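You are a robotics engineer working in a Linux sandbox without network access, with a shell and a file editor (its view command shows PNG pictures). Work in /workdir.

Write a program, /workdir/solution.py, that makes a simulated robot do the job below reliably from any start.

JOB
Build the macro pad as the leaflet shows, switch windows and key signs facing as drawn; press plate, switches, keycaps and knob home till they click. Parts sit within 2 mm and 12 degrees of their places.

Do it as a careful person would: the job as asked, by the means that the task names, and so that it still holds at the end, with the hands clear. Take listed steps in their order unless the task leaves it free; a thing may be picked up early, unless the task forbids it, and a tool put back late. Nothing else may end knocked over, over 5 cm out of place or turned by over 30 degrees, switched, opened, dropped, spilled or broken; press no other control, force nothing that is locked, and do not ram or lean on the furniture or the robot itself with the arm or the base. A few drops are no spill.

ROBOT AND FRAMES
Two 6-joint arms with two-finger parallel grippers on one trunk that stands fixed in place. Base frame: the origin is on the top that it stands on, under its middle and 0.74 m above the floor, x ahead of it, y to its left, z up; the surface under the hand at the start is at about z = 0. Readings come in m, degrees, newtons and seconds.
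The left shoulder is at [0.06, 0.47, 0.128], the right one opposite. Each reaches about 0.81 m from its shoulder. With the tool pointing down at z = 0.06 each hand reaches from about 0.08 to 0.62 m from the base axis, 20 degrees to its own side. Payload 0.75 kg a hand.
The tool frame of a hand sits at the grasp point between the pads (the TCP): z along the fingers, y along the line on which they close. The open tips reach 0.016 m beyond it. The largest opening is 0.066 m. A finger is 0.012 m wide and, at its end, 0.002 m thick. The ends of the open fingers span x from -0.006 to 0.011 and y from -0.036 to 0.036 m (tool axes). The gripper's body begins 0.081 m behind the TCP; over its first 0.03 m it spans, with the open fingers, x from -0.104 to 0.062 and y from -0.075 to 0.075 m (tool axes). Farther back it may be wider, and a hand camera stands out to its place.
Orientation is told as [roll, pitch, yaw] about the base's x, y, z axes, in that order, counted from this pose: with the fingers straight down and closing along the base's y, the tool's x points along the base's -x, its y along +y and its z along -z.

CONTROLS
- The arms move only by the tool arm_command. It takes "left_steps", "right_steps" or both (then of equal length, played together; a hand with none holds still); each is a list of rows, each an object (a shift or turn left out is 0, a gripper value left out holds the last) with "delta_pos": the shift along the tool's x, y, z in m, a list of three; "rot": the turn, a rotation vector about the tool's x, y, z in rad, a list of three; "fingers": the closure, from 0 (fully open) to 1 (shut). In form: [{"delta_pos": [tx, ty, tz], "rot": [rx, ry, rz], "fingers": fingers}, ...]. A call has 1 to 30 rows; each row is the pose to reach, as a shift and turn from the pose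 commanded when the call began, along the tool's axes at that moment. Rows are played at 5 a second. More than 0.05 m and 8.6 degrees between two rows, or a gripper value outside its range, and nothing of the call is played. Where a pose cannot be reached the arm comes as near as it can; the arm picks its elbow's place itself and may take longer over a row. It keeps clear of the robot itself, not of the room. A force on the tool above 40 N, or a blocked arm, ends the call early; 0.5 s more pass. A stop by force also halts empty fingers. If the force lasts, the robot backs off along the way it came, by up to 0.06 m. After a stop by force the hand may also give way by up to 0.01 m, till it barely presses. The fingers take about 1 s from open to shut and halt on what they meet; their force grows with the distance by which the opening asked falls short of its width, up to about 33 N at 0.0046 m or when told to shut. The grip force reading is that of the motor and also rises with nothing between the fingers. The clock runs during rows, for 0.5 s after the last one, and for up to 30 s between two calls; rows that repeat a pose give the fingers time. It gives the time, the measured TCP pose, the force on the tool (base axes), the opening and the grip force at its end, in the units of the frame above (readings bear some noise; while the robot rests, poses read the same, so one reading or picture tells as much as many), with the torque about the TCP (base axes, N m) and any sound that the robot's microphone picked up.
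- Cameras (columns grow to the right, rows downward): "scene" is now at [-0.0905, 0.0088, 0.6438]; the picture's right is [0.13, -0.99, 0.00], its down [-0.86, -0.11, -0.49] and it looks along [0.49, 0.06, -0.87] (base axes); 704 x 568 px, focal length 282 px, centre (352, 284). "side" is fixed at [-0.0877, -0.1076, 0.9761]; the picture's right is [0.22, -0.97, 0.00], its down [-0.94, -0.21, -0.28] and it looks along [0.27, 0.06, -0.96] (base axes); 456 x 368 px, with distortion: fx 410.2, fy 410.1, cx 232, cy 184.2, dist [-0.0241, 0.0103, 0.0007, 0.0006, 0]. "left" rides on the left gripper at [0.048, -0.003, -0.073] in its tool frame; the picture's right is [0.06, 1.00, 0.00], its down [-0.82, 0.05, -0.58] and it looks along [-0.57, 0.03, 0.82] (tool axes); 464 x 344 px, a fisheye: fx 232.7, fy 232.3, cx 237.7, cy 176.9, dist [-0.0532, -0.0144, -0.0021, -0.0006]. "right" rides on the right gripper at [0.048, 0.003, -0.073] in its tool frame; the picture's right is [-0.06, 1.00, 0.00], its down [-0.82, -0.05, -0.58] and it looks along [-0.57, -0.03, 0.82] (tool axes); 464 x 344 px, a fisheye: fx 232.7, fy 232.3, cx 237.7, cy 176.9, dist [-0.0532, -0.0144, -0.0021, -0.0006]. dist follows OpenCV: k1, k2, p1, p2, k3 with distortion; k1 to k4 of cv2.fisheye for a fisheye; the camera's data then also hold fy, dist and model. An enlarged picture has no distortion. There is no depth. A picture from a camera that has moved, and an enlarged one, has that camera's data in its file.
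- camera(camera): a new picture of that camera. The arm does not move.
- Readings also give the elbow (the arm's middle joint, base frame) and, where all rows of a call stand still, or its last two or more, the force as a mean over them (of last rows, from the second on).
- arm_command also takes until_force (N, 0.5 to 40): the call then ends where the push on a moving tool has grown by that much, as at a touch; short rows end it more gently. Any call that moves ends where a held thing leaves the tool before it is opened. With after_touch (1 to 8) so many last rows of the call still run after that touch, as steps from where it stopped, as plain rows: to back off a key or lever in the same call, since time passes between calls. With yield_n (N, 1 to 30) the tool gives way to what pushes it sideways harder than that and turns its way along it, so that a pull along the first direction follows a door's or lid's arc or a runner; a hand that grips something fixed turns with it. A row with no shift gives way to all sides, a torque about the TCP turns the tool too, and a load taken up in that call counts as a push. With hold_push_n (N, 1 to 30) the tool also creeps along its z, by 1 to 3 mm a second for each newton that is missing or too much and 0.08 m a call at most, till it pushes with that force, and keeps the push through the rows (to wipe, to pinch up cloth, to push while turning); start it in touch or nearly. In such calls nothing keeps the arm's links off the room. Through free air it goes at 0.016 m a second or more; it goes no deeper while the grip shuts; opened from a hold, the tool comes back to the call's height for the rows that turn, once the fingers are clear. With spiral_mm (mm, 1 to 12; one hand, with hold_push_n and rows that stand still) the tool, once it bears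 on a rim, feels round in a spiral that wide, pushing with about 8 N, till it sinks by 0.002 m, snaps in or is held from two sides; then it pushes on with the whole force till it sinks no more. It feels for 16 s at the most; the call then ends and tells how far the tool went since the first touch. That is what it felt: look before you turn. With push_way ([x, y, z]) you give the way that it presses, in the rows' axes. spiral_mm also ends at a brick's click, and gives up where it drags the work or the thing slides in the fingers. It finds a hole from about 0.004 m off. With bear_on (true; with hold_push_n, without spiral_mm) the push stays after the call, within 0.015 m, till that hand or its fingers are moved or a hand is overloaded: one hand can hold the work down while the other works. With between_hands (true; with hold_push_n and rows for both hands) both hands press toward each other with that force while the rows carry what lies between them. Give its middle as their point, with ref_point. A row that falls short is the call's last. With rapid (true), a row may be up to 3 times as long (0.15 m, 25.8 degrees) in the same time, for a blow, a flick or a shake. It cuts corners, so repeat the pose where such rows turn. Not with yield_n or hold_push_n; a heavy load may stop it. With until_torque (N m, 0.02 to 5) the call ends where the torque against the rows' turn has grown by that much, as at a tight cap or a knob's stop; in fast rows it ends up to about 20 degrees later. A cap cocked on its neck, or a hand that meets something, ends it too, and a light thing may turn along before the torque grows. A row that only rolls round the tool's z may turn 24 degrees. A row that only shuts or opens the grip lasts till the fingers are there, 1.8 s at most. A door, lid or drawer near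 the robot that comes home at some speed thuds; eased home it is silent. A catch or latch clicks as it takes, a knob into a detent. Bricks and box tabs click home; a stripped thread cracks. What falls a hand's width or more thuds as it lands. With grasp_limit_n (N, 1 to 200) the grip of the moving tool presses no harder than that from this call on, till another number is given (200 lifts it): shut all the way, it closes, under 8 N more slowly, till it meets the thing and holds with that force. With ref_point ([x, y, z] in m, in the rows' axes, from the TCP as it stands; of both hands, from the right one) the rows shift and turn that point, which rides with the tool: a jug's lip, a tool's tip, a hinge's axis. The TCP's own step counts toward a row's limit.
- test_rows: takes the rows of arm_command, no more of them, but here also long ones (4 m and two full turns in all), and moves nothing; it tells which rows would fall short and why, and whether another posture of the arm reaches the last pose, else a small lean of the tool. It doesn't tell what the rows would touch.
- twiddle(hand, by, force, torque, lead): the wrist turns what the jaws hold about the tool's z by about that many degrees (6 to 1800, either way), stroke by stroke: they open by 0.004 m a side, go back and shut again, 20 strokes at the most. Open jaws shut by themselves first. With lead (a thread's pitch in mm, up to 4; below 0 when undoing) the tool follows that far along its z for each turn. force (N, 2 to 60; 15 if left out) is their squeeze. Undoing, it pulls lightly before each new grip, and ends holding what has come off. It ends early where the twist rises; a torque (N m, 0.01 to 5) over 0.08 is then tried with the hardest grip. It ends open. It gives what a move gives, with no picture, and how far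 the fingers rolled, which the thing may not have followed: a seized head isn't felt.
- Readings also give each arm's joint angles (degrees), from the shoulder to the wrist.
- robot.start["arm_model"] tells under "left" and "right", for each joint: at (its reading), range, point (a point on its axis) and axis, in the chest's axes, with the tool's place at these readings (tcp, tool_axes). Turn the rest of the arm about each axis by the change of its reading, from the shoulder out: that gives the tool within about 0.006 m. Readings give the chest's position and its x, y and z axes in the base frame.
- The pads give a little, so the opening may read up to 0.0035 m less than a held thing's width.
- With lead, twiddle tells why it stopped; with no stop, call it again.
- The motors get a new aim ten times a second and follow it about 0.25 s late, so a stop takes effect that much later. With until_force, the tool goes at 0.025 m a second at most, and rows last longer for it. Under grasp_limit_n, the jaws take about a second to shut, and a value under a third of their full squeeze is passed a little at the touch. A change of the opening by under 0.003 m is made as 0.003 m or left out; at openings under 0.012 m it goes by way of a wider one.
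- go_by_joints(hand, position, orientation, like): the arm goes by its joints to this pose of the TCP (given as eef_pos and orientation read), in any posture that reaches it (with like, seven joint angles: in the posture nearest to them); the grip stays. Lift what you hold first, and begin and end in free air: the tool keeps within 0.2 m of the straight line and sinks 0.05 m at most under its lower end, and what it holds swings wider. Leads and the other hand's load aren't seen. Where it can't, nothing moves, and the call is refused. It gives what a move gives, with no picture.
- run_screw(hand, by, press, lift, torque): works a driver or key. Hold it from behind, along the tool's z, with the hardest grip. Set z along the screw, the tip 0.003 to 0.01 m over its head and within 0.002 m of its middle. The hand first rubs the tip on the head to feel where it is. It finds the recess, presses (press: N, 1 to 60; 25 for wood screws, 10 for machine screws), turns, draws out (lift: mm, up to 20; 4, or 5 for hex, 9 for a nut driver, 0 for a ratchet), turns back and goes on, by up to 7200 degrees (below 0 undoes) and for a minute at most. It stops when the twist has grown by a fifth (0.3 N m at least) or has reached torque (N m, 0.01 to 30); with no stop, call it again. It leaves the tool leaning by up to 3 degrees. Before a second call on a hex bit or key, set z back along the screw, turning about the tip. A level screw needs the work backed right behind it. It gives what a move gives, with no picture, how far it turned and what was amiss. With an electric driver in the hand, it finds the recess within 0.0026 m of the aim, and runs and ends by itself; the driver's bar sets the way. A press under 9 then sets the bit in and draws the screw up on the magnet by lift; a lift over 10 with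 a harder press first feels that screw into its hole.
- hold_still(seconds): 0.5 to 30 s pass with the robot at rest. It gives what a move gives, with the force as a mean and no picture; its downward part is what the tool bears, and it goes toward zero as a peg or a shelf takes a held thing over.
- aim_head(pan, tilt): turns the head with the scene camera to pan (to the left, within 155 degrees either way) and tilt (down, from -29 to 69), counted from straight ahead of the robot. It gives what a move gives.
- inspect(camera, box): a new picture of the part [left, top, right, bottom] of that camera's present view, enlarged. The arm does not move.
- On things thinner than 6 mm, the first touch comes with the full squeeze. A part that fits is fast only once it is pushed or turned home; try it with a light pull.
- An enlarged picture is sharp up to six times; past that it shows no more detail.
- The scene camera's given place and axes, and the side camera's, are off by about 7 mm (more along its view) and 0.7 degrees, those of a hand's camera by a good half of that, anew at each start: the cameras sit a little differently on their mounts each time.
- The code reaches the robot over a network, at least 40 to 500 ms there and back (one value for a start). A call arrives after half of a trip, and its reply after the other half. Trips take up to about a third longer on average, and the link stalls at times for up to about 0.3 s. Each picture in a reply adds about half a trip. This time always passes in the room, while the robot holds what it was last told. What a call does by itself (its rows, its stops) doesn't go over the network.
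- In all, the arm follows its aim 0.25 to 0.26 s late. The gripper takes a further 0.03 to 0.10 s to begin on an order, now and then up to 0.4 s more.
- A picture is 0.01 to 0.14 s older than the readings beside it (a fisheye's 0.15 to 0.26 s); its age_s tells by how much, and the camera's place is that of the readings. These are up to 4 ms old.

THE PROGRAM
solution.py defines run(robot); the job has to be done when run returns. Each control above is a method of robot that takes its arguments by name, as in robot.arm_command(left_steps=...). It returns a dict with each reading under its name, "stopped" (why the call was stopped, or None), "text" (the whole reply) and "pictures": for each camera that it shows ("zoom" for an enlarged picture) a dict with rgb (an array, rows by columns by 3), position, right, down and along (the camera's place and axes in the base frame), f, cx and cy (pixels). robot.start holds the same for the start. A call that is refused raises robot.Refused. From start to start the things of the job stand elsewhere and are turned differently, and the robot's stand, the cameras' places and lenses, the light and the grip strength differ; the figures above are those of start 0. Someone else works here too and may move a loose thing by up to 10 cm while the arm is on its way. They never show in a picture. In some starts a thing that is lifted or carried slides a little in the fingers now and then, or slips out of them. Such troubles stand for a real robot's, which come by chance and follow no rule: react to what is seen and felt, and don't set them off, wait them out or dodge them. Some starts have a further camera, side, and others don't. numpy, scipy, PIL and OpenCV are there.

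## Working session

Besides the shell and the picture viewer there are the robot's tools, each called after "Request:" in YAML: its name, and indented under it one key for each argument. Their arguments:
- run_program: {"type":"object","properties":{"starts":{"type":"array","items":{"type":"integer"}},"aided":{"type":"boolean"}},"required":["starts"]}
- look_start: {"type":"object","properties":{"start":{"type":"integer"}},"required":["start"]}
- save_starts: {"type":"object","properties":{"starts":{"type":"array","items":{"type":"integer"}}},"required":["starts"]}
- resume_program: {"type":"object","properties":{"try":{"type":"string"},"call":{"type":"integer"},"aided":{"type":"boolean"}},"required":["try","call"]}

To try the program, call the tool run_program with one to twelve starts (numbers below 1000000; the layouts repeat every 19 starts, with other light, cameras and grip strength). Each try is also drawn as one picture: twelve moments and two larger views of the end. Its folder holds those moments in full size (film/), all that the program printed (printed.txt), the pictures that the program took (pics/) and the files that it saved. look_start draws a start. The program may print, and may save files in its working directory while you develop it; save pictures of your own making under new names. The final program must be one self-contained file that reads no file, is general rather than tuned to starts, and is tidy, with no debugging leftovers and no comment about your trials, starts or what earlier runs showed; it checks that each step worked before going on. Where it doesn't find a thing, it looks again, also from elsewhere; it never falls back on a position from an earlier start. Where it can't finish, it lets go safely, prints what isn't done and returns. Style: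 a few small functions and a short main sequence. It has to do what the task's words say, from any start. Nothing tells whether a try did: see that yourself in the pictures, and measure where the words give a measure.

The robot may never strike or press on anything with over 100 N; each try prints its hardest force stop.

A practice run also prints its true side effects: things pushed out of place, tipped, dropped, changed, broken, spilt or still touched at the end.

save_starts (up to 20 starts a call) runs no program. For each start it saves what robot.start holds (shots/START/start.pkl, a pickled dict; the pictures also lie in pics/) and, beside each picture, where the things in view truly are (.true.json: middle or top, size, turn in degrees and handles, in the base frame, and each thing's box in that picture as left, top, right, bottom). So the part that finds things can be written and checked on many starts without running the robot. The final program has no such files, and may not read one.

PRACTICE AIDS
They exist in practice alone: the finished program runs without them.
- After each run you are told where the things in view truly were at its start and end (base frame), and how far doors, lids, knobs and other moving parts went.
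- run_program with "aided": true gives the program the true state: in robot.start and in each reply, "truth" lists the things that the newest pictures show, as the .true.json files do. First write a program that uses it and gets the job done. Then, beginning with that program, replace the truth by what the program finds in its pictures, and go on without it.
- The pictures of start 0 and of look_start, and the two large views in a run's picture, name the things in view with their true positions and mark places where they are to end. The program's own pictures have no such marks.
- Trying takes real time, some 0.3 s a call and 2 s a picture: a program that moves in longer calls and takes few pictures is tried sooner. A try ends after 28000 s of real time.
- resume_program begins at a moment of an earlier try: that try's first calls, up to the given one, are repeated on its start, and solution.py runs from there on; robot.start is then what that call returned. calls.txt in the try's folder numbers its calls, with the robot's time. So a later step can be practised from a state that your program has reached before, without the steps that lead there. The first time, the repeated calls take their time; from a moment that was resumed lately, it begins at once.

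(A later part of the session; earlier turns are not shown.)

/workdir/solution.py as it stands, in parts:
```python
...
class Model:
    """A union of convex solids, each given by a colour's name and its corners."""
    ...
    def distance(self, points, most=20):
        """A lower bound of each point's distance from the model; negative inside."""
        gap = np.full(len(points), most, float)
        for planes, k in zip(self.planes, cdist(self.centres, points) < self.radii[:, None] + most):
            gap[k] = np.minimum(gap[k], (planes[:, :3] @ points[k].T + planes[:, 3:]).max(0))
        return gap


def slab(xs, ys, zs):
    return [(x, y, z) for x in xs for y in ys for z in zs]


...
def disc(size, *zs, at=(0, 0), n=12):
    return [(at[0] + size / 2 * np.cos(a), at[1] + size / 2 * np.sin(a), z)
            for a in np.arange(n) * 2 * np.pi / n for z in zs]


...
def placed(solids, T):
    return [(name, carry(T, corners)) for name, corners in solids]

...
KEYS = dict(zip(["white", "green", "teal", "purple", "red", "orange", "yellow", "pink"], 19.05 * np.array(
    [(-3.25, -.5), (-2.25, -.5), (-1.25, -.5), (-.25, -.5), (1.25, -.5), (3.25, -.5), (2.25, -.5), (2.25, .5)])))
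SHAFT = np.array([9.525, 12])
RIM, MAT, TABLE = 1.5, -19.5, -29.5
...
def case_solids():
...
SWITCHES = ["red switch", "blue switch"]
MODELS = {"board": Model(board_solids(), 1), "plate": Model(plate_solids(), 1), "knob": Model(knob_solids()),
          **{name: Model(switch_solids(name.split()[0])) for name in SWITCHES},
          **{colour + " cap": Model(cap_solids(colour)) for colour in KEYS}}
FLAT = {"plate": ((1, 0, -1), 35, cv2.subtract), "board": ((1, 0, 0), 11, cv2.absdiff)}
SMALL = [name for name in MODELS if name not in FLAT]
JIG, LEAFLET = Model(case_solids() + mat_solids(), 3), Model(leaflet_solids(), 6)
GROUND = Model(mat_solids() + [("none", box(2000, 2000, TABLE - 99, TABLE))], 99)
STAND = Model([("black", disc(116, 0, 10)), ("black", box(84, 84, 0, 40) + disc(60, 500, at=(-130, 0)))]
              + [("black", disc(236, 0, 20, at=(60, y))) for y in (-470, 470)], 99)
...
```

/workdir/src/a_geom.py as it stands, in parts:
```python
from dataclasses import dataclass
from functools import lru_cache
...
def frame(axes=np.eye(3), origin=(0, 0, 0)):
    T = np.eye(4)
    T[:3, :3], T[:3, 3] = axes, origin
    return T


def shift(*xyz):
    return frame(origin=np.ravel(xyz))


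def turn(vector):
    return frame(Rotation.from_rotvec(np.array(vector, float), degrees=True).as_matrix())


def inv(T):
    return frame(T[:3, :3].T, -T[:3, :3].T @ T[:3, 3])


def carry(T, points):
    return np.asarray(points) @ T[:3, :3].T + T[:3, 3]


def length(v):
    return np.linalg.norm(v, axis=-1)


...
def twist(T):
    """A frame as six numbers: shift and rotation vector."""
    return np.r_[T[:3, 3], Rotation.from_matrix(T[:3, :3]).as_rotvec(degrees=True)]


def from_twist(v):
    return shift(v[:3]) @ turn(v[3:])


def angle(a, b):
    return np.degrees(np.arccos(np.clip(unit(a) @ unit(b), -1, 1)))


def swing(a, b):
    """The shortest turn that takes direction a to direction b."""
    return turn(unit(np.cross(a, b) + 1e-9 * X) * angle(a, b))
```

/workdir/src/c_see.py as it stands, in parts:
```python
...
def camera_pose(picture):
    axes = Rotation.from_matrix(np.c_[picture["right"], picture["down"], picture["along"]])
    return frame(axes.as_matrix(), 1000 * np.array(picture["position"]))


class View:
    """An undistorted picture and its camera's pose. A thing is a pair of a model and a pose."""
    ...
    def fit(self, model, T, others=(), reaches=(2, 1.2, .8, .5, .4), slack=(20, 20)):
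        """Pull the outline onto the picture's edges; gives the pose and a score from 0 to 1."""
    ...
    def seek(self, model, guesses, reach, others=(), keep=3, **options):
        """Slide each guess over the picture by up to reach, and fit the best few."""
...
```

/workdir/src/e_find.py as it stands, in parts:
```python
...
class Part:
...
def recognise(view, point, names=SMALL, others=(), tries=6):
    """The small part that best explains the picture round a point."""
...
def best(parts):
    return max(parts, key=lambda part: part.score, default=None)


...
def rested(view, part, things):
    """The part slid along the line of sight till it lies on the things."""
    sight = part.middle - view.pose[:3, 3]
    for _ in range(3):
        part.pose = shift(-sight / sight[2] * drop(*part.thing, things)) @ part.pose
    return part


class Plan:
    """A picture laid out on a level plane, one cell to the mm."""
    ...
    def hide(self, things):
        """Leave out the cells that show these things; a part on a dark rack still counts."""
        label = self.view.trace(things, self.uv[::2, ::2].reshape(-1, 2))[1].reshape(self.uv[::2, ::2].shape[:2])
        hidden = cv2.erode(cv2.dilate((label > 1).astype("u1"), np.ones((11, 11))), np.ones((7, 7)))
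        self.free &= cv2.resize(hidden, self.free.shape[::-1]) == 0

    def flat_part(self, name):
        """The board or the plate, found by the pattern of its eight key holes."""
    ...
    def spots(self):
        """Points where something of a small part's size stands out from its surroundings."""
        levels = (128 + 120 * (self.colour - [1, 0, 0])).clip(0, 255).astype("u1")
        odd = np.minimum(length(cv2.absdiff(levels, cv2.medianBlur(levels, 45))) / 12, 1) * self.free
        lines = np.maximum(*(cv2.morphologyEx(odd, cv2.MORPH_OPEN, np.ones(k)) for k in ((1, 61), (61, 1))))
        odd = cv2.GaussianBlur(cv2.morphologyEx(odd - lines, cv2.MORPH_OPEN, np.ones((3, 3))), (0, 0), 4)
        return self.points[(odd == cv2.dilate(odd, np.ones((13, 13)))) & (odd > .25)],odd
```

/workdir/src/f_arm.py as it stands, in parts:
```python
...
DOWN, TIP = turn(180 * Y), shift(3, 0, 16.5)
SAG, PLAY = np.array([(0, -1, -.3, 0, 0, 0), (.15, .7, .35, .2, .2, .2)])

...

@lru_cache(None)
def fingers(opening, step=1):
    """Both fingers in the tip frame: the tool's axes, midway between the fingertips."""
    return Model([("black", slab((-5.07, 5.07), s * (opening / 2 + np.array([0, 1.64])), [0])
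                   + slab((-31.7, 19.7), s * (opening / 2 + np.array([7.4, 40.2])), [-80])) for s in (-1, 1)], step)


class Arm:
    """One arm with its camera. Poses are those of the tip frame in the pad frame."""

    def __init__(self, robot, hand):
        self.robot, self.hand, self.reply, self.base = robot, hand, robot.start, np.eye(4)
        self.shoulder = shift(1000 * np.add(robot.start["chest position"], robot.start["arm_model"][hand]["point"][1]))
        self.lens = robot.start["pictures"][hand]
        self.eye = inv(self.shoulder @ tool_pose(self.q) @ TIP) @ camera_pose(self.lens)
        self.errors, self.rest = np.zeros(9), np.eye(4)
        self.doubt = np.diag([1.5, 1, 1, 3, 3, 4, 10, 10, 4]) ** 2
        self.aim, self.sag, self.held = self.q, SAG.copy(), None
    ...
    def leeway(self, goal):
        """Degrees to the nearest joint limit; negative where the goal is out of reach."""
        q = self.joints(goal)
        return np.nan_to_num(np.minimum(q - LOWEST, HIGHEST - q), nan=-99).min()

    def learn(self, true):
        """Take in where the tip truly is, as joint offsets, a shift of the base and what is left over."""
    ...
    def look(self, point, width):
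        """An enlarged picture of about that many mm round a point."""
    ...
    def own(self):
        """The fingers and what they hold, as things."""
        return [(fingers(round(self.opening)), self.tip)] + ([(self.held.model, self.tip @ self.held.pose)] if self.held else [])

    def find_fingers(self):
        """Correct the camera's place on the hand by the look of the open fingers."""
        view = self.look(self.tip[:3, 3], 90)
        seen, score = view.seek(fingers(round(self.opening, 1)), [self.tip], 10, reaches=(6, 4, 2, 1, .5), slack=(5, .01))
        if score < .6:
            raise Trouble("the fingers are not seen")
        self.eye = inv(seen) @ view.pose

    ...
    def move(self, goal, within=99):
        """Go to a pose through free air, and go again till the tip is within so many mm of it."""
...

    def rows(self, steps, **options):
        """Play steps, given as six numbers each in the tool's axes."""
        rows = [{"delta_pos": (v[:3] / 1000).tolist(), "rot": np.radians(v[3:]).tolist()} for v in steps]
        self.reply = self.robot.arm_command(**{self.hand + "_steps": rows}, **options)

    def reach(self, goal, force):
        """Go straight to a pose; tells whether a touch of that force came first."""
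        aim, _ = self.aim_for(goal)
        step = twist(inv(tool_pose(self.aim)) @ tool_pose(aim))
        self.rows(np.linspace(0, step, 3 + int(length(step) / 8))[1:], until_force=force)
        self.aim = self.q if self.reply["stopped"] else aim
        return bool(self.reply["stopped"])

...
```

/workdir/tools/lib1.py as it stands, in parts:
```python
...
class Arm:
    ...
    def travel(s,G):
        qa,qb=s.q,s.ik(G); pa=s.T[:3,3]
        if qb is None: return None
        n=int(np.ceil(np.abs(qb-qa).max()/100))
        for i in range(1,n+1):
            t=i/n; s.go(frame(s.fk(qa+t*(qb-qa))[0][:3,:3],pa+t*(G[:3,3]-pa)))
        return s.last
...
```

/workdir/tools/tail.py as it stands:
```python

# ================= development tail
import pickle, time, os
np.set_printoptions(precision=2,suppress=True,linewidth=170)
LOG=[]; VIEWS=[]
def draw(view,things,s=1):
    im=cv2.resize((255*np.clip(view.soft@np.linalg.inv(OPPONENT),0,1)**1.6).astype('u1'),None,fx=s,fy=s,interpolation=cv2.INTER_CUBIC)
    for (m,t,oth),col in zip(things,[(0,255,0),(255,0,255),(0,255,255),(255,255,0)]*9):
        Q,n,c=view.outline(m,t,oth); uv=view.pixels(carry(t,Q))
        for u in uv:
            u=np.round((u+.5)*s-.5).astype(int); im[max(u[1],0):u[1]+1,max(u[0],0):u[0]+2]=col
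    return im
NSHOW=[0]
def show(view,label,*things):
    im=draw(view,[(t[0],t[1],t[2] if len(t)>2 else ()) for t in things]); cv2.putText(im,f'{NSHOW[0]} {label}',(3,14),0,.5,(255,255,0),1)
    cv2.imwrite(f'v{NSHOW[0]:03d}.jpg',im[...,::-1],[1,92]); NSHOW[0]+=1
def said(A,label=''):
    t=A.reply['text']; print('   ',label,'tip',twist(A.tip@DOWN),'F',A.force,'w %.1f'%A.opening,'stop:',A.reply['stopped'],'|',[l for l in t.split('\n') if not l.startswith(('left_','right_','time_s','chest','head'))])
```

View /tmp/a.png

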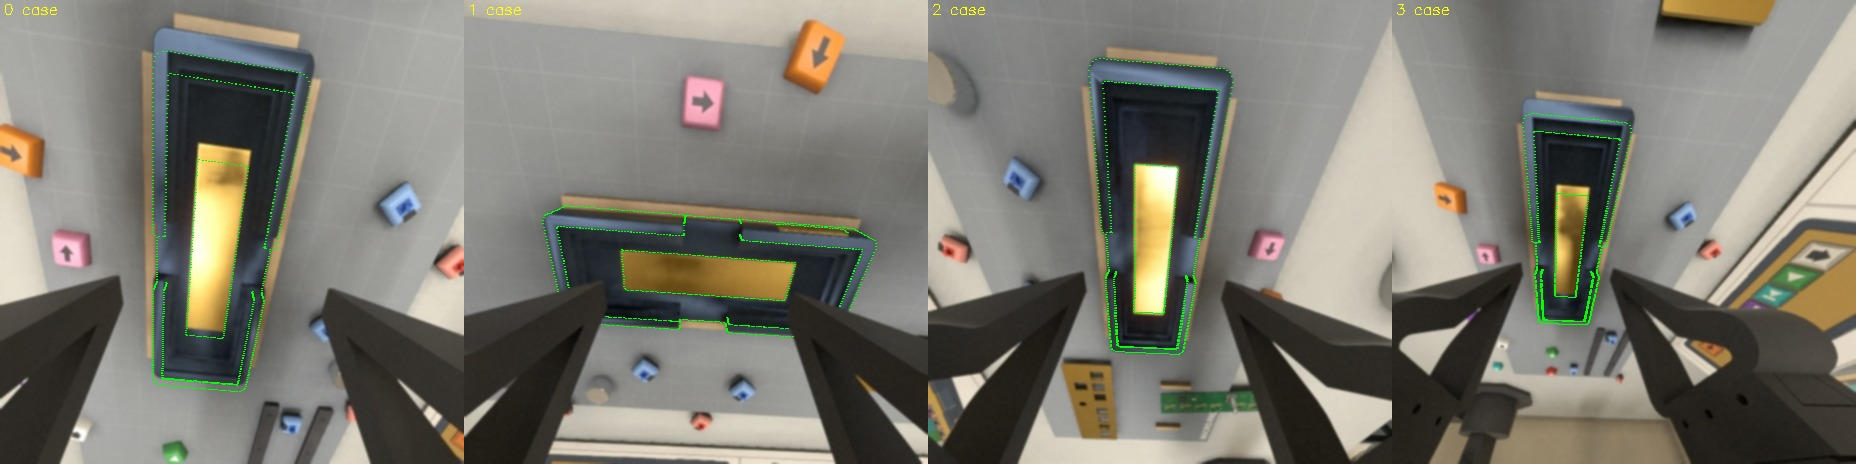

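```bash
cd /workdir; python3 - <<'E'
s=open('src/c_see.py').read()
s+='''
    def polish(self, model, T, kicks, others=(), **options):
        """Fit again from a few poses close by, and keep the best."""
        found = self.fit(model, T, others, **options)
        for kick in kicks:
            found = max(found, self.fit(model, found[0] @ from_twist(kick), others, **options), key=lambda pair: pair[1])
        return found
'''
open('src/c_see.py','w').write(s)
s=open('src/e_find.py').read()
s=s.replace("& (odd > .25)],odd","& (odd > .25)]")
open('src/e_find.py','w').write(s)
s=open('src/f_arm.py').read()
s=s.replace('''    def rows(self''','''    def travel(self, goal):
        """Up, across and down."""
        if length(twist(inv(self.tip) @ goal)) > 40:
            self.move(raised(self.tip))
            self.move(raised(goal))
        self.move(goal)

    def can(self, goal):
        return min(self.leeway(T) for T in (goal, back(goal, LOOK), raised(back(goal, LOOK)))) > 0

    def rows(self''')
s=s.replace('''class Arm:''','''@lru_cache(None)
def hand_points(opening):
    """Points on the fingers and, with a margin, on the gripper's body, camera and wrist."""
    body = [slab((-112, 64), (-80, 80), (-93, -135)), slab((25, 75), (-30, 30), (-74, -125)), disc(90, -130, -270, n=8)]
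    points = fingers(opening, 2.5).points
    return np.vstack([points[points[:, 2] > -36], Model([("black", b) for b in body], 30).points, *body])


def back(T, distance):
    return T @ shift(0, 0, -distance)


def raised(T):
    return shift(Z * max(0, HIGH - T[2, 3])) @ T


class Arm:''').replace("SAG, PLAY =","LOOK, HIGH = 40, 55\nSAG, PLAY =")
open('src/f_arm.py','w').write(s)
E
cat > src/g_bench.py <<'E'

# ---------------------------------------------------------------- the job

ORIGIN = np.eye(4)
STEPS = [("board", shift(0, 0, -5)), ("plate", ORIGIN),
         *((SWITCHES[i // 4], shift(*key, 0)) for i, key in enumerate(KEYS.values())),
         *((colour + " cap", shift(*key, 6.5)) for colour, key in KEYS.items()), ("knob", shift(*SHAFT, 3))]
# Where each kind of part is gripped, how wide it is there, from which sides, and how high over its seat it first touches.
Kind = namedtuple("Kind", "centre width yaws entry")
KINDS = {"board": Kind((*SHAFT, 8), 6, range(0, 360, 30), 9), "plate": Kind((0, 0, -2.3), 50, (0, 180), 16),
         "switch": Kind((0, 0, 2.2), 15.6, range(0, 360, 90), 8), "cap": Kind((0, 0, 3.5), 18, range(0, 360, 90), 5),
         "knob": Kind((0, 0, 6), 17, range(0, 360, 30), 12)}


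def kind(name):
    return KINDS[name.split()[-1]]


def hand_at(point, yaw=0, lean=0):
    return shift(point) @ turn(Z * yaw) @ turn(Y * lean) @ DOWN


@lru_cache(None)
def grips(name):
    """Tip frames, counted from the part, that close on two of its opposite faces."""
    return [back(hand_at(kind(name).centre, yaw, lean), -1 - 2 * abs(np.sin(np.radians(lean))))
            for yaw in kind(name).yaws for lean in (range(-180, 180, 6) if name in SMALL else [0])]


def leaning(T):
    return angle(T[:3, 2], -Z)


def clearance(poses, opening, things):
    """The least distance between the hand, in any of these poses, and the things."""
    points = np.vstack([carry(T, hand_points(round(opening))) for T in poses])
    return min((model.distance(carry(inv(P), points), 6).min() for model, P in things), default=6)


class Bench:
    """The robot and all that it knows of the table, in the pad frame."""

    def __init__(self, robot):
        self.robot, self.arms = robot, [Arm(robot, "left"), Arm(robot, "right")]
        self.built, self.loose, self.fixed = [], [], []
        self.pad = Model(case_solids(), 1.5)
        for arm in self.arms:
            self.park(arm)
            arm.find_fingers()
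        robot.aim_head(pan=0, tilt=60)
        view = self.overview()
        jig, score = view.seek(JIG, [shift(240, 50, -TABLE) @ turn(-90 * Z)], 150, reaches=(12, 6, 3, 2, 1.5))
        self.head = inv(jig) @ view.pose
        base = inv(shift(*jig[:2, 3], -TABLE) @ swing(jig[:3, 2], Z) @ frame(jig[:3, :3]))
        for arm in self.arms:
            arm.base = base
        whole = View(robot.camera(camera="scene")["pictures"]["scene"], self.head)
        guesses = [shift(x, 205, TABLE + 3) @ turn(Z * a) for x in (-60, 40, 140) for a in range(-12, 13, 4)]
        leaflet, _ = whole.seek(LEAFLET, guesses, 70, reaches=(20, 10, 6, 5), slack=(50, 50, 1, 1, 1, 10))
        self.fixed = [(GROUND, ORIGIN), (LEAFLET, leaflet), (STAND, base)]
        view.pose = self.head
        self.survey(view)

    def park(self, arm):
        goal = arm.base @ arm.shoulder @ hand_at((240, 0, 100))
        if length(twist(inv(goal) @ arm.tip)) > 30:
            arm.move(raised(arm.tip))
            arm.move(goal)

    def overview(self):
        """One sharp picture of the table, put together from enlarged ones."""
        tiles = [self.robot.inspect(camera="scene", box=[u, v, u + 141, v + 114])["pictures"]["zoom"]
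                 for v in (196, 306) for u in (148, 282, 416)]
        centres = np.array([(tile["cx"], tile["cy"]) for tile in tiles])
        offsets = centres.max(0) - centres
        rgb = np.zeros((*(offsets.max(0)[::-1] + tiles[0]["rgb"].shape[:2]).astype(int), 3), "u1")
        for tile, offset in zip(tiles, offsets):
            cv2.warpAffine(tile["rgb"], np.c_[np.eye(2), offset], rgb.shape[1::-1], rgb, borderMode=cv2.BORDER_TRANSPARENT)
        return View(dict(tiles[0], rgb=rgb), camera_pose(tiles[0]))

    def survey(self, view=None):
        """Find all loose parts anew with the head's camera."""
        if view is None:
            for arm in self.arms:
                self.park(arm)
            view = self.overview()
            view.pose = self.head
        plan, self.loose = Plan(view, (-400, 450), (-330, 260)), []
        plan.hide(self.fixed + [(self.pad, ORIGIN)])
        for name in list(FLAT)[:max(0, 2 - len(self.built))]:
            self.loose.append(plan.flat_part(name))
            plan.hide([self.loose[-1].thing])
        for part in sorted((recognise(view, spot + 5 * Z) for spot in plan.spots()), key=lambda part: -part.score):
            rested(view, part, self.fixed[:1])
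            if part.score > .3 and all(length(part.middle - other.middle) > 11 for other in self.loose):
                self.loose.append(part)

    def choose_grip(self, part, seat):
        """The cheapest (cost, arm, grip, whether the part can go straight to its seat)."""
        fixed, opening, options = self.fixed + [(self.pad, ORIGIN)], kind(part.name).width + 8, []
        near = [other.thing for other in self.loose if other is not part and length(other.middle - part.middle) < 110]
        for grip in grips(part.name):
            T = part.pose @ grip
            arms = [arm for arm in self.arms if leaning(T) < 44 and arm.can(T)]
            path = [back(T, d) for d in (0, 12, LOOK)]
            if not arms or (room := clearance(path, opening, fixed)) < .5:
                continue
            room = min(room, clearance(path, opening, near))
            fits = leaning(grip) < 15 and clearance([seat @ grip], opening - 5, fixed) > .3
            for arm in arms:
                direct = fits and arm.can(seat @ grip)
                cost = 100 * (not direct) + leaning(grip) + .3 * leaning(T) + 25 * max(0, 2 - room)
                options.append((cost + 2 * max(0, 10 - arm.leeway(T)), arm, grip, direct))
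        return min(options, key=lambda option: option[0], default=(np.inf, None, None, False))

    def locate(self, arm, point, width=130):
        """Look at the pad, and learn from it where the hand is."""
        view, first = arm.look(point, width), not arm.errors.any()
        guesses = [turn(Z * a) for a in (range(-8, 9, 2) if first else [0])]
        seen, score = view.seek(self.pad, guesses, 25 if first else 6, arm.own(), reaches=(6, 4, 2, 1)[2 - 2 * first:])
        kicks = np.outer((5, -5), np.eye(6)[0]) if len(self.built) < 2 else []
        seen, score = view.polish(self.pad, seen, kicks, arm.own(), reaches=(3, 2, 1, .6, .4))
        show(view, 'pad %.2f' % score, (self.pad, seen, arm.own()))
        print('    pad', twist(seen), '%.2f' % score)
        arm.learn(inv(seen) @ arm.tip)

    def refit(self, arm, part, width, others):
        view = arm.look(part.middle, width)
        T, score = view.seek(part.model, [part.pose], 5, others, slack=(8, 15))
        show(view, part.name + ' %.2f' % score, (part.model, T, others))
        print('    refit', part.name, twist(inv(part.pose) @ T), '%.2f' % score)
        return Part(part.name, T, score)

    def pick(self, part, seat):
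        cost, arm, grip, direct = self.choose_grip(part, seat)
        print('pick', part.name, twist(part.pose), cost, arm.hand, twist(grip), direct)
        size = 2 * length(part.model.corners - part.model.middle).max()
        for other in self.arms:
            if other is not arm:
                self.park(other)
        arm.grip(66)
        arm.travel(back(part.pose @ grip, LOOK))
        view = arm.look(part.middle, size + 50)
        if part.name in FLAT:
            part.pose, part.score = view.seek(part.model, [part.pose @ turn(Z * a) for a in (-4, 0, 4)], 15, arm.own(), reaches=(4, 3, 2, 1, .6))
        else:
            found = recognise(view, part.middle, others=arm.own())
            print('    found', found.name, twist(inv(part.pose) @ found.pose), found.score)
            part.pose, part.score = found.pose, found.score
        show(view, 'first %.2f' % part.score, (*part.thing, arm.own()))
        arm.grip(kind(part.name).width + 8)
        arm.move(back(part.pose @ grip, 18))
        part.pose = self.refit(arm, part, min(size + 15, 110), arm.own()).pose
        arm.move(back(part.pose @ grip, 12), 1.2)
        arm.reach(part.pose @ grip, 14); said(arm, 'down'); print('    miss', twist(inv(part.pose @ grip) @ arm.tip))
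        arm.grip(0); said(arm, 'grip')
        arm.held = Part(part.name, inv(arm.tip) @ part.pose, 1)
        self.loose.remove(part)
        arm.move(shift(25 * Z) @ arm.tip)
        self.in_hand(arm)
        return arm

    def in_hand(self, arm):
        held = Part(arm.held.name, arm.tip @ arm.held.pose, 1)
        arm.held.pose = inv(arm.tip) @ self.refit(arm, held, 110 if held.name in FLAT else 36, arm.own()[:1]).pose

    def hover(self, arm, seat, offset=(0, 0, 0)):
        entry = kind(arm.held.name).entry
        goal = lambda height: shift(Z * height + offset) @ seat @ inv(arm.held.pose)
        arm.travel(goal(entry + 22))
        self.locate(arm, seat[:3, 3], 150)
        arm.move(goal(entry + 6))
        self.in_hand(arm)
        self.locate(arm, seat[:3, 3], 110)
        arm.move(goal(entry + 1.5), .7)
        return goal

    def add(self, name, seat):
        self.built.append((name, seat))
        self.pad = Model(self.pad.solids + placed(MODELS[name].solids, seat), 1.2)
E
sed -i 's/^from dataclasses/from collections import namedtuple\nfrom dataclasses/' src/a_geom.py
cat > /tmp/e.py <<'E'
def truth(B,A,what):
    r=B.robot.camera(camera='scene'); print('    truth',[(t['name'],t['centre'],t['yaw'],t['tilt'],t['foot_top_z']) for t in r['truth'] if what in t['name']])
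def where(A,seat): print('    part off',twist(inv(seat)@A.tip@A.held.pose))
def run(robot):
    B=Bench(robot); L=B.arms[0]
    L.travel(hand_at((0,-20,70),90)); B.locate(L,(0,0,0),200)
    for name,seat in STEPS[:2]:
        A=B.pick(best(p for p in B.loose if p.name==name),seat)
        goal=B.hover(A,seat); where(A,seat); said(A)
        if name=='plate': A.move(goal(4.5),.7); where(A,seat); said(A)
        A.reach(goal(-3),8); where(A,seat); said(A,'push')
        B.in_hand(A); where(A,seat)
        A.rows([np.zeros(6)]*4,hold_push_n=10,spiral_mm=3); where(A,seat); said(A,'spiral')
        B.in_hand(A); where(A,seat)
        A.grip(kind(name).width+6); said(A,'open'); A.held=None; A.move(shift(40*Z)@A.tip); truth(B,A,name)
        B.refit(A,Part(name,seat,1),180,A.own()+[(B.pad,ORIGIN)]); B.locate(A,(0,0,0),180)
        B.add(name,seat)
E
cat src/*.py tools/tail.py /tmp/e.py > solution.py; python3 -c "import solution"
```

```text
(no output)
```

Request:
run_program:
  starts: [1]
  aided: true

```text
start 1: the program ran to its end; ended at 140 s after 90 calls; force stops 0; side effects: none; picture: runs/016_start1/film.png
truly, at the start (base frame, m): green circuit board middle [0.178, 0.251, 0.02], turned -161.0 degrees; brass switch plate middle [0.35, 0.245, 0.018], turned -90.0 degrees; red pad switch middle [0.361, 0.052, 0.019], turned -53.0 degrees; red pad switch middle [0.434, 0.133, 0.009], turned -47.0 degrees; red pad switch middle [0.41, -0.068, 0.019], turned -98.0 degrees; red pad switch middle [0.405, -0.308, 0.008], turned 7.0 degrees; blue pad switch middle [0.41, -0.105, 0.019], turned 162.0 degrees; blue pad switch middle [0.334, -0.063, 0.019], turned 62.0 degrees; blue pad switch middle [0.378, -0.043, 0.019], turned 152.0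 degrees; blue pad switch middle [0.321, -0.172, 0.017], turned -10.0 degrees; white pad keycap middle [0.222, 0.097, 0.016], turned -90.0 degrees; green pad keycap middle [0.17, -0.143, 0.006], turned -78.0 degrees; teal pad keycap middle [0.162, -0.286, 0.006], turned -145.0 degrees; purple pad keycap middle [0.122, -0.094, 0.006], turned -178.0 degrees; red pad keycap middle [0.301, -0.298, 0.006], turned -131.0 degrees; yellow pad keycap middle [0.21, -0.19, 0.016], turned -159.0 degrees
truly, at the end (base frame, m): green circuit board middle [0.289, 0.05, 0.033], turned -90.0 degrees; brass switch plate middle [0.349, 0.245, 0.018], turned -90.0 degrees; red pad switch middle [0.361, 0.052, 0.019], turned -53.0 degrees; red pad switch middle [0.434, 0.133, 0.009], turned -47.0 degrees; red pad switch middle [0.41, -0.068, 0.019], turned -98.0 degrees; red pad switch middle [0.405, -0.308, 0.008], turned 7.0 degrees; blue pad switch middle [0.41, -0.105, 0.019], turned 162.0 degrees; blue pad switch middle [0.334, -0.063, 0.019], turned 62.0 degrees; blue pad switch middle [0.378, -0.043, 0.019], turned 152.0 degrees; blue pad switch middle [0.321, -0.172, 0.017], turned -10.0 degrees; white pad keycap middle [0.222, 0.097, 0.016], turned -90.0 degrees; green pad keycap middle [0.17, -0.143, 0.006], turned -78.0 degrees; teal pad keycap middle [0.162, -0.286, 0.006], turned -145.0 degrees; purple pad keycap middle [0.122, -0.094, 0.006], turned -178.0 degrees; red pad keycap middle [0.301, -0.298, 0.006], turned -131.0 degrees; yellow pad keycap middle [0.21, -0.19, 0.016], turned -159.0 degrees
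16.32    9.25   -3.5   -11.84 -119.04] F [-1.2  1.6 -0.6] w 11.8 stop: None | ["left joints allow a turn about the tool's z of: [20.0, -320.0]"]
    truth [('green circuit board', [0.29, 0.051, 0.033], -90.0, 0, [0.022, 0.044])]
    refit board [ 0.15 -3.84  5.4  -4.32 -0.7  -0.8 ] 0.75
    pad [ -3.71 -15.25   5.7    1.78  -5.27   2.92] 0.45
pick plate [-194.23   58.26   -7.92    1.58   -0.54   -0.36] 0.5020923958256674 left [  0.    0.   -3.3   0.  180.    0. ] True
    refit plate [ 1.9   4.42  5.17  0.82 -1.2   0.49] 0.62
    down tip [-198.96   67.7    -8.14   -5.69   -8.32   -0.28] F [0.7 0.5 2.8] w 58.1 stop: None | ["left joints allow a turn about the tool's z of: [120.0, -220.0]"]
    miss [-1.14  0.62 -1.74 -0.3  -0.18  0.02]
    grip tip [-199.33   67.29   -8.47   -5.71   -8.     -0.38] F [-1.   1.2  5.5] w 49.0 stop: None | ["left joints allow a turn about the tool's z of: [120.0, -220.0]"]
    refit plate [-3.07 -2.74 -6.33  1.25  0.07 -0.34] 0.68
    pad [-2.25 -3.23 -0.61  7.98  4.84 -4.32] 0.61
    refit plate [ 6.43  5.71  4.97 -9.91  1.54  0.38] 0.26
    pad [ 5.34  6.39  0.6  -1.56  0.83  2.25] 0.63
    part off [-0.24 -0.11 18.33  0.03 -0.36  0.1 ]
     tip [-2.89 -2.56 17.23  8.97 -1.83 -0.02] F [ 1.6 -7.3 -0.2] w 0.0 stop: None | []
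    part off [-0.43 -0.35  4.64  0.22  0.09  0.13]
     tip [-3.08 -2.8   3.55  9.15 -1.38 -0.03] F [ 0.3  2.3 -0.2] w 0.0 stop: None | []
    part off [ 0.79  0.63 -0.15  0.01 -0.4  -0.17]
    push tip [-1.87 -1.81 -1.26  8.94 -1.9  -0.29] F [-0.1 -1.4  2. ] w 0.0 stop: None | ["left joints allow a turn about the tool's z of: [160.0, -180.0]"]
    refit plate [-1.91 -6.94 -2.96 12.94  0.15  1.79] 0.24
    part off [-1.12 -6.3  -3.13 12.94 -0.27  1.67]
    part off [ -2.33  -4.29 -13.16  14.08  -0.53   3.49]
    spiral tip [ -3.23   0.13 -11.21  10.11  -2.2    1.5 ] F [ 6.1 -4.2  8. ] w 0.0 stop: None | ["left joints allow a turn about the tool's z of: [170.0, -180.0]", 'the left tool went since the first touch: [-0.0009, 0.0, -0.0002]']
    refit plate [ 1.99 -0.92 -0.78 -1.96 -1.04 -1.5 ] 0.21
    part off [ -0.29  -4.88 -14.11  12.15  -1.44   1.86]
    open tip [-5.88 21.35 -0.28 11.58 -3.21  3.15] F [5.2 1.8 7.6] w 54.7 stop: None | ["left joints allow a turn about the tool's z of: [160.0, -180.0]"]
    truth [('brass switch plate', [0.349, 0.245, 0.018], -90.0, 0, [0.017, 0.019])]
    refit plate [ 17.22 -14.21   8.21   0.89  -3.86   0.46] 0.22
    pad [-18.4   -2.25 -11.14 -11.93  -1.22  -1.36] 0.60
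```

```bash
cd /workdir; ls; wc -l src/*.py tools/*.py; cat src/a_geom.py src/b_model.py
```

```text
old
pics
runs
shots
solution.py
src
start0
tools
   63 src/a_geom.py
   83 src/b_model.py
  117 src/c_see.py
   97 src/d_parts.py
  129 src/e_find.py
  175 src/f_arm.py
  180 src/g_bench.py
   44 tools/dev.py
   60 tools/lib0.py
   72 tools/lib1.py
   17 tools/mont.py
   16 tools/pics.py
   15 tools/sv.py
   18 tools/tail.py
  123 tools/vis.py
    8 tools/vs.py
 1217 total
from collections import namedtuple
from dataclasses import dataclass
from functools import lru_cache
from itertools import product

import cv2
import numpy as np
from scipy.ndimage import gaussian_filter
from scipy.spatial import ConvexHull
from scipy.spatial.distance import cdist
from scipy.spatial.transform import Rotation

# ---------------------------------------------------------------- frames (mm, degrees)

X, Y, Z = np.eye(3)


def frame(axes=np.eye(3), origin=(0, 0, 0)):
    T = np.eye(4)
    T[:3, :3], T[:3, 3] = axes, origin
    return T


def shift(*xyz):
    return frame(origin=np.ravel(xyz))


def turn(vector):
    return frame(Rotation.from_rotvec(np.array(vector, float), degrees=True).as_matrix())


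def inv(T):
    return frame(T[:3, :3].T, -T[:3, :3].T @ T[:3, 3])


def carry(T, points):
    return np.asarray(points) @ T[:3, :3].T + T[:3, 3]


def length(v):
    return np.linalg.norm(v, axis=-1)


def unit(v):
    return v / (length(v)[..., None] + 1e-12)


def twist(T):
    """A frame as six numbers: shift and rotation vector."""
    return np.r_[T[:3, 3], Rotation.from_matrix(T[:3, :3]).as_rotvec(degrees=True)]


def from_twist(v):
    return shift(v[:3]) @ turn(v[3:])


def angle(a, b):
    return np.degrees(np.arccos(np.clip(unit(a) @ unit(b), -1, 1)))


def swing(a, b):
    """The shortest turn that takes direction a to direction b."""
    return turn(unit(np.cross(a, b) + 1e-9 * X) * angle(a, b))

# ---------------------------------------------------------------- solid models

COLOURS = {
    "none": (.62, .63, .63), "mat": (.47, .50, .55), "wood": (.95, .78, .55), "brass": (.80, .58, .17),
    "rim": (.22, .28, .38), "black": (.12, .12, .12), "light": (.98, .98, .95), "board": (.62, .63, .63),
    "steel": (.60, .58, .53), "red top": (.98, .48, .42), "blue top": (.42, .62, .98),
    "red stem": (.70, .15, .13), "blue stem": (.12, .28, .72), "white": (.74, .74, .71),
    "green": (.20, .62, .26), "teal": (.12, .66, .68), "purple": (.47, .22, .72), "red": (.78, .16, .16),
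    "yellow": (.95, .80, .15), "orange": (.98, .50, .15), "pink": (.98, .55, .78)}
COLOURS.update({name + " shade": np.multiply(rgb, .6) for name, rgb in COLOURS.items()})
OPPONENT = np.array([(.58, .58, .58), (1.4, -1.4, 0), (.8, .8, -1.6)], "f4").T
TINT = np.sqrt(np.array(list(COLOURS.values()), "f4")) @ OPPONENT


class Model:
    """A union of convex solids, each given by a colour's name and its corners."""

    def __init__(self, solids, step=.5):
        planes, points, ways = [], [], []
        for _, corners in solids:
            hull = ConvexHull(corners)
            planes.append(np.unique(hull.equations.round(5), axis=0))
            folds = (hull.equations[:, None, :3] * hull.equations[hull.neighbors, :3]).sum(2) < .9995
            for i, k in zip(*np.nonzero(folds & (hull.neighbors > np.arange(len(folds))[:, None]))):
                a, b = hull.points[np.delete(hull.simplices[i], k)]
                n = max(1, int(length(b - a) / step))
                points.append(np.linspace(a, b, 2 * n + 1)[1::2])
                ways.append(np.tile(unit(b - a), (n, 1)))
        self.solids, self.points, self.ways = solids, np.vstack(points), np.vstack(ways)
        self.planes = [p.astype("f4") for p in planes]
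        self.labels = [list(COLOURS).index(name) for name, _ in solids]
        self.corners = np.vstack([corners for _, corners in solids])
        self.middle = (self.corners.min(0) + self.corners.max(0)) / 2
        self.centres = np.array([np.mean(corners, 0) for _, corners in solids])
        self.radii = np.array([length(corners - c).max() for (_, corners), c in zip(solids, self.centres)])

    def cast(self, origins, rays):
        """How far along each ray the model is met, and with which colour."""
        depth, label = np.full(len(rays), np.inf, "f4"), np.zeros(len(rays), int)
        origins = np.broadcast_to(origins, rays.shape)
        near = cdist(self.centres, origins, "sqeuclidean") - (
            self.centres @ unit(rays).T - (origins * unit(rays)).sum(1)) ** 2 < self.radii[:, None] ** 2
        origins, rays = origins.T.astype("f4"), rays.T.astype("f4")
        for planes, colour, k in zip(self.planes, self.labels, map(np.flatnonzero, near)):
            slope = planes[:, :3] @ rays[:, k] + 1e-12
            t = -(planes[:, :3] @ origins[:, k] + planes[:, 3:]) / slope
            enter, leave = np.where(slope < 0, t, 0).max(0), np.where(slope > 0, t, 1e9).min(0)
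            hit = (enter < leave) & (enter < depth[k])
            depth[k[hit]], label[k[hit]] = enter[hit], colour
        return depth, label

    def distance(self, points, most=20):
        """A lower bound of each point's distance from the model; negative inside."""
        gap = np.full(len(points), most, float)
        for planes, k in zip(self.planes, cdist(self.centres, points) < self.radii[:, None] + most):
            gap[k] = np.minimum(gap[k], (planes[:, :3] @ points[k].T + planes[:, 3:]).max(0))
        return gap


def slab(xs, ys, zs):
    return [(x, y, z) for x in xs for y in ys for z in zs]


def box(width, depth, *zs, r=0):
    """Corners of a centred rectangle, rounded by r, at the heights zs."""
    return [(sx * (width / 2 - r * a), sy * (depth / 2 - r * b), z) for z in zs
            for sx in (-1, 1) for sy in (-1, 1) for a, b in ((0, 1), (.293, .293), (1, 0))]


def disc(size, *zs, at=(0, 0), n=12):
    return [(at[0] + size / 2 * np.cos(a), at[1] + size / 2 * np.sin(a), z)
            for a in np.arange(n) * 2 * np.pi / n for z in zs]


def faced(colour, corners):
    """A prism with a coloured top and dark sides."""
    top = np.max(corners, 0)[2] - .05
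    return [(colour, np.maximum(corners, [-1e9, -1e9, top])), ("black", np.minimum(corners, [1e9, 1e9, top]))]


def placed(solids, T):
    return [(name, carry(T, corners)) for name, corners in solids]
```

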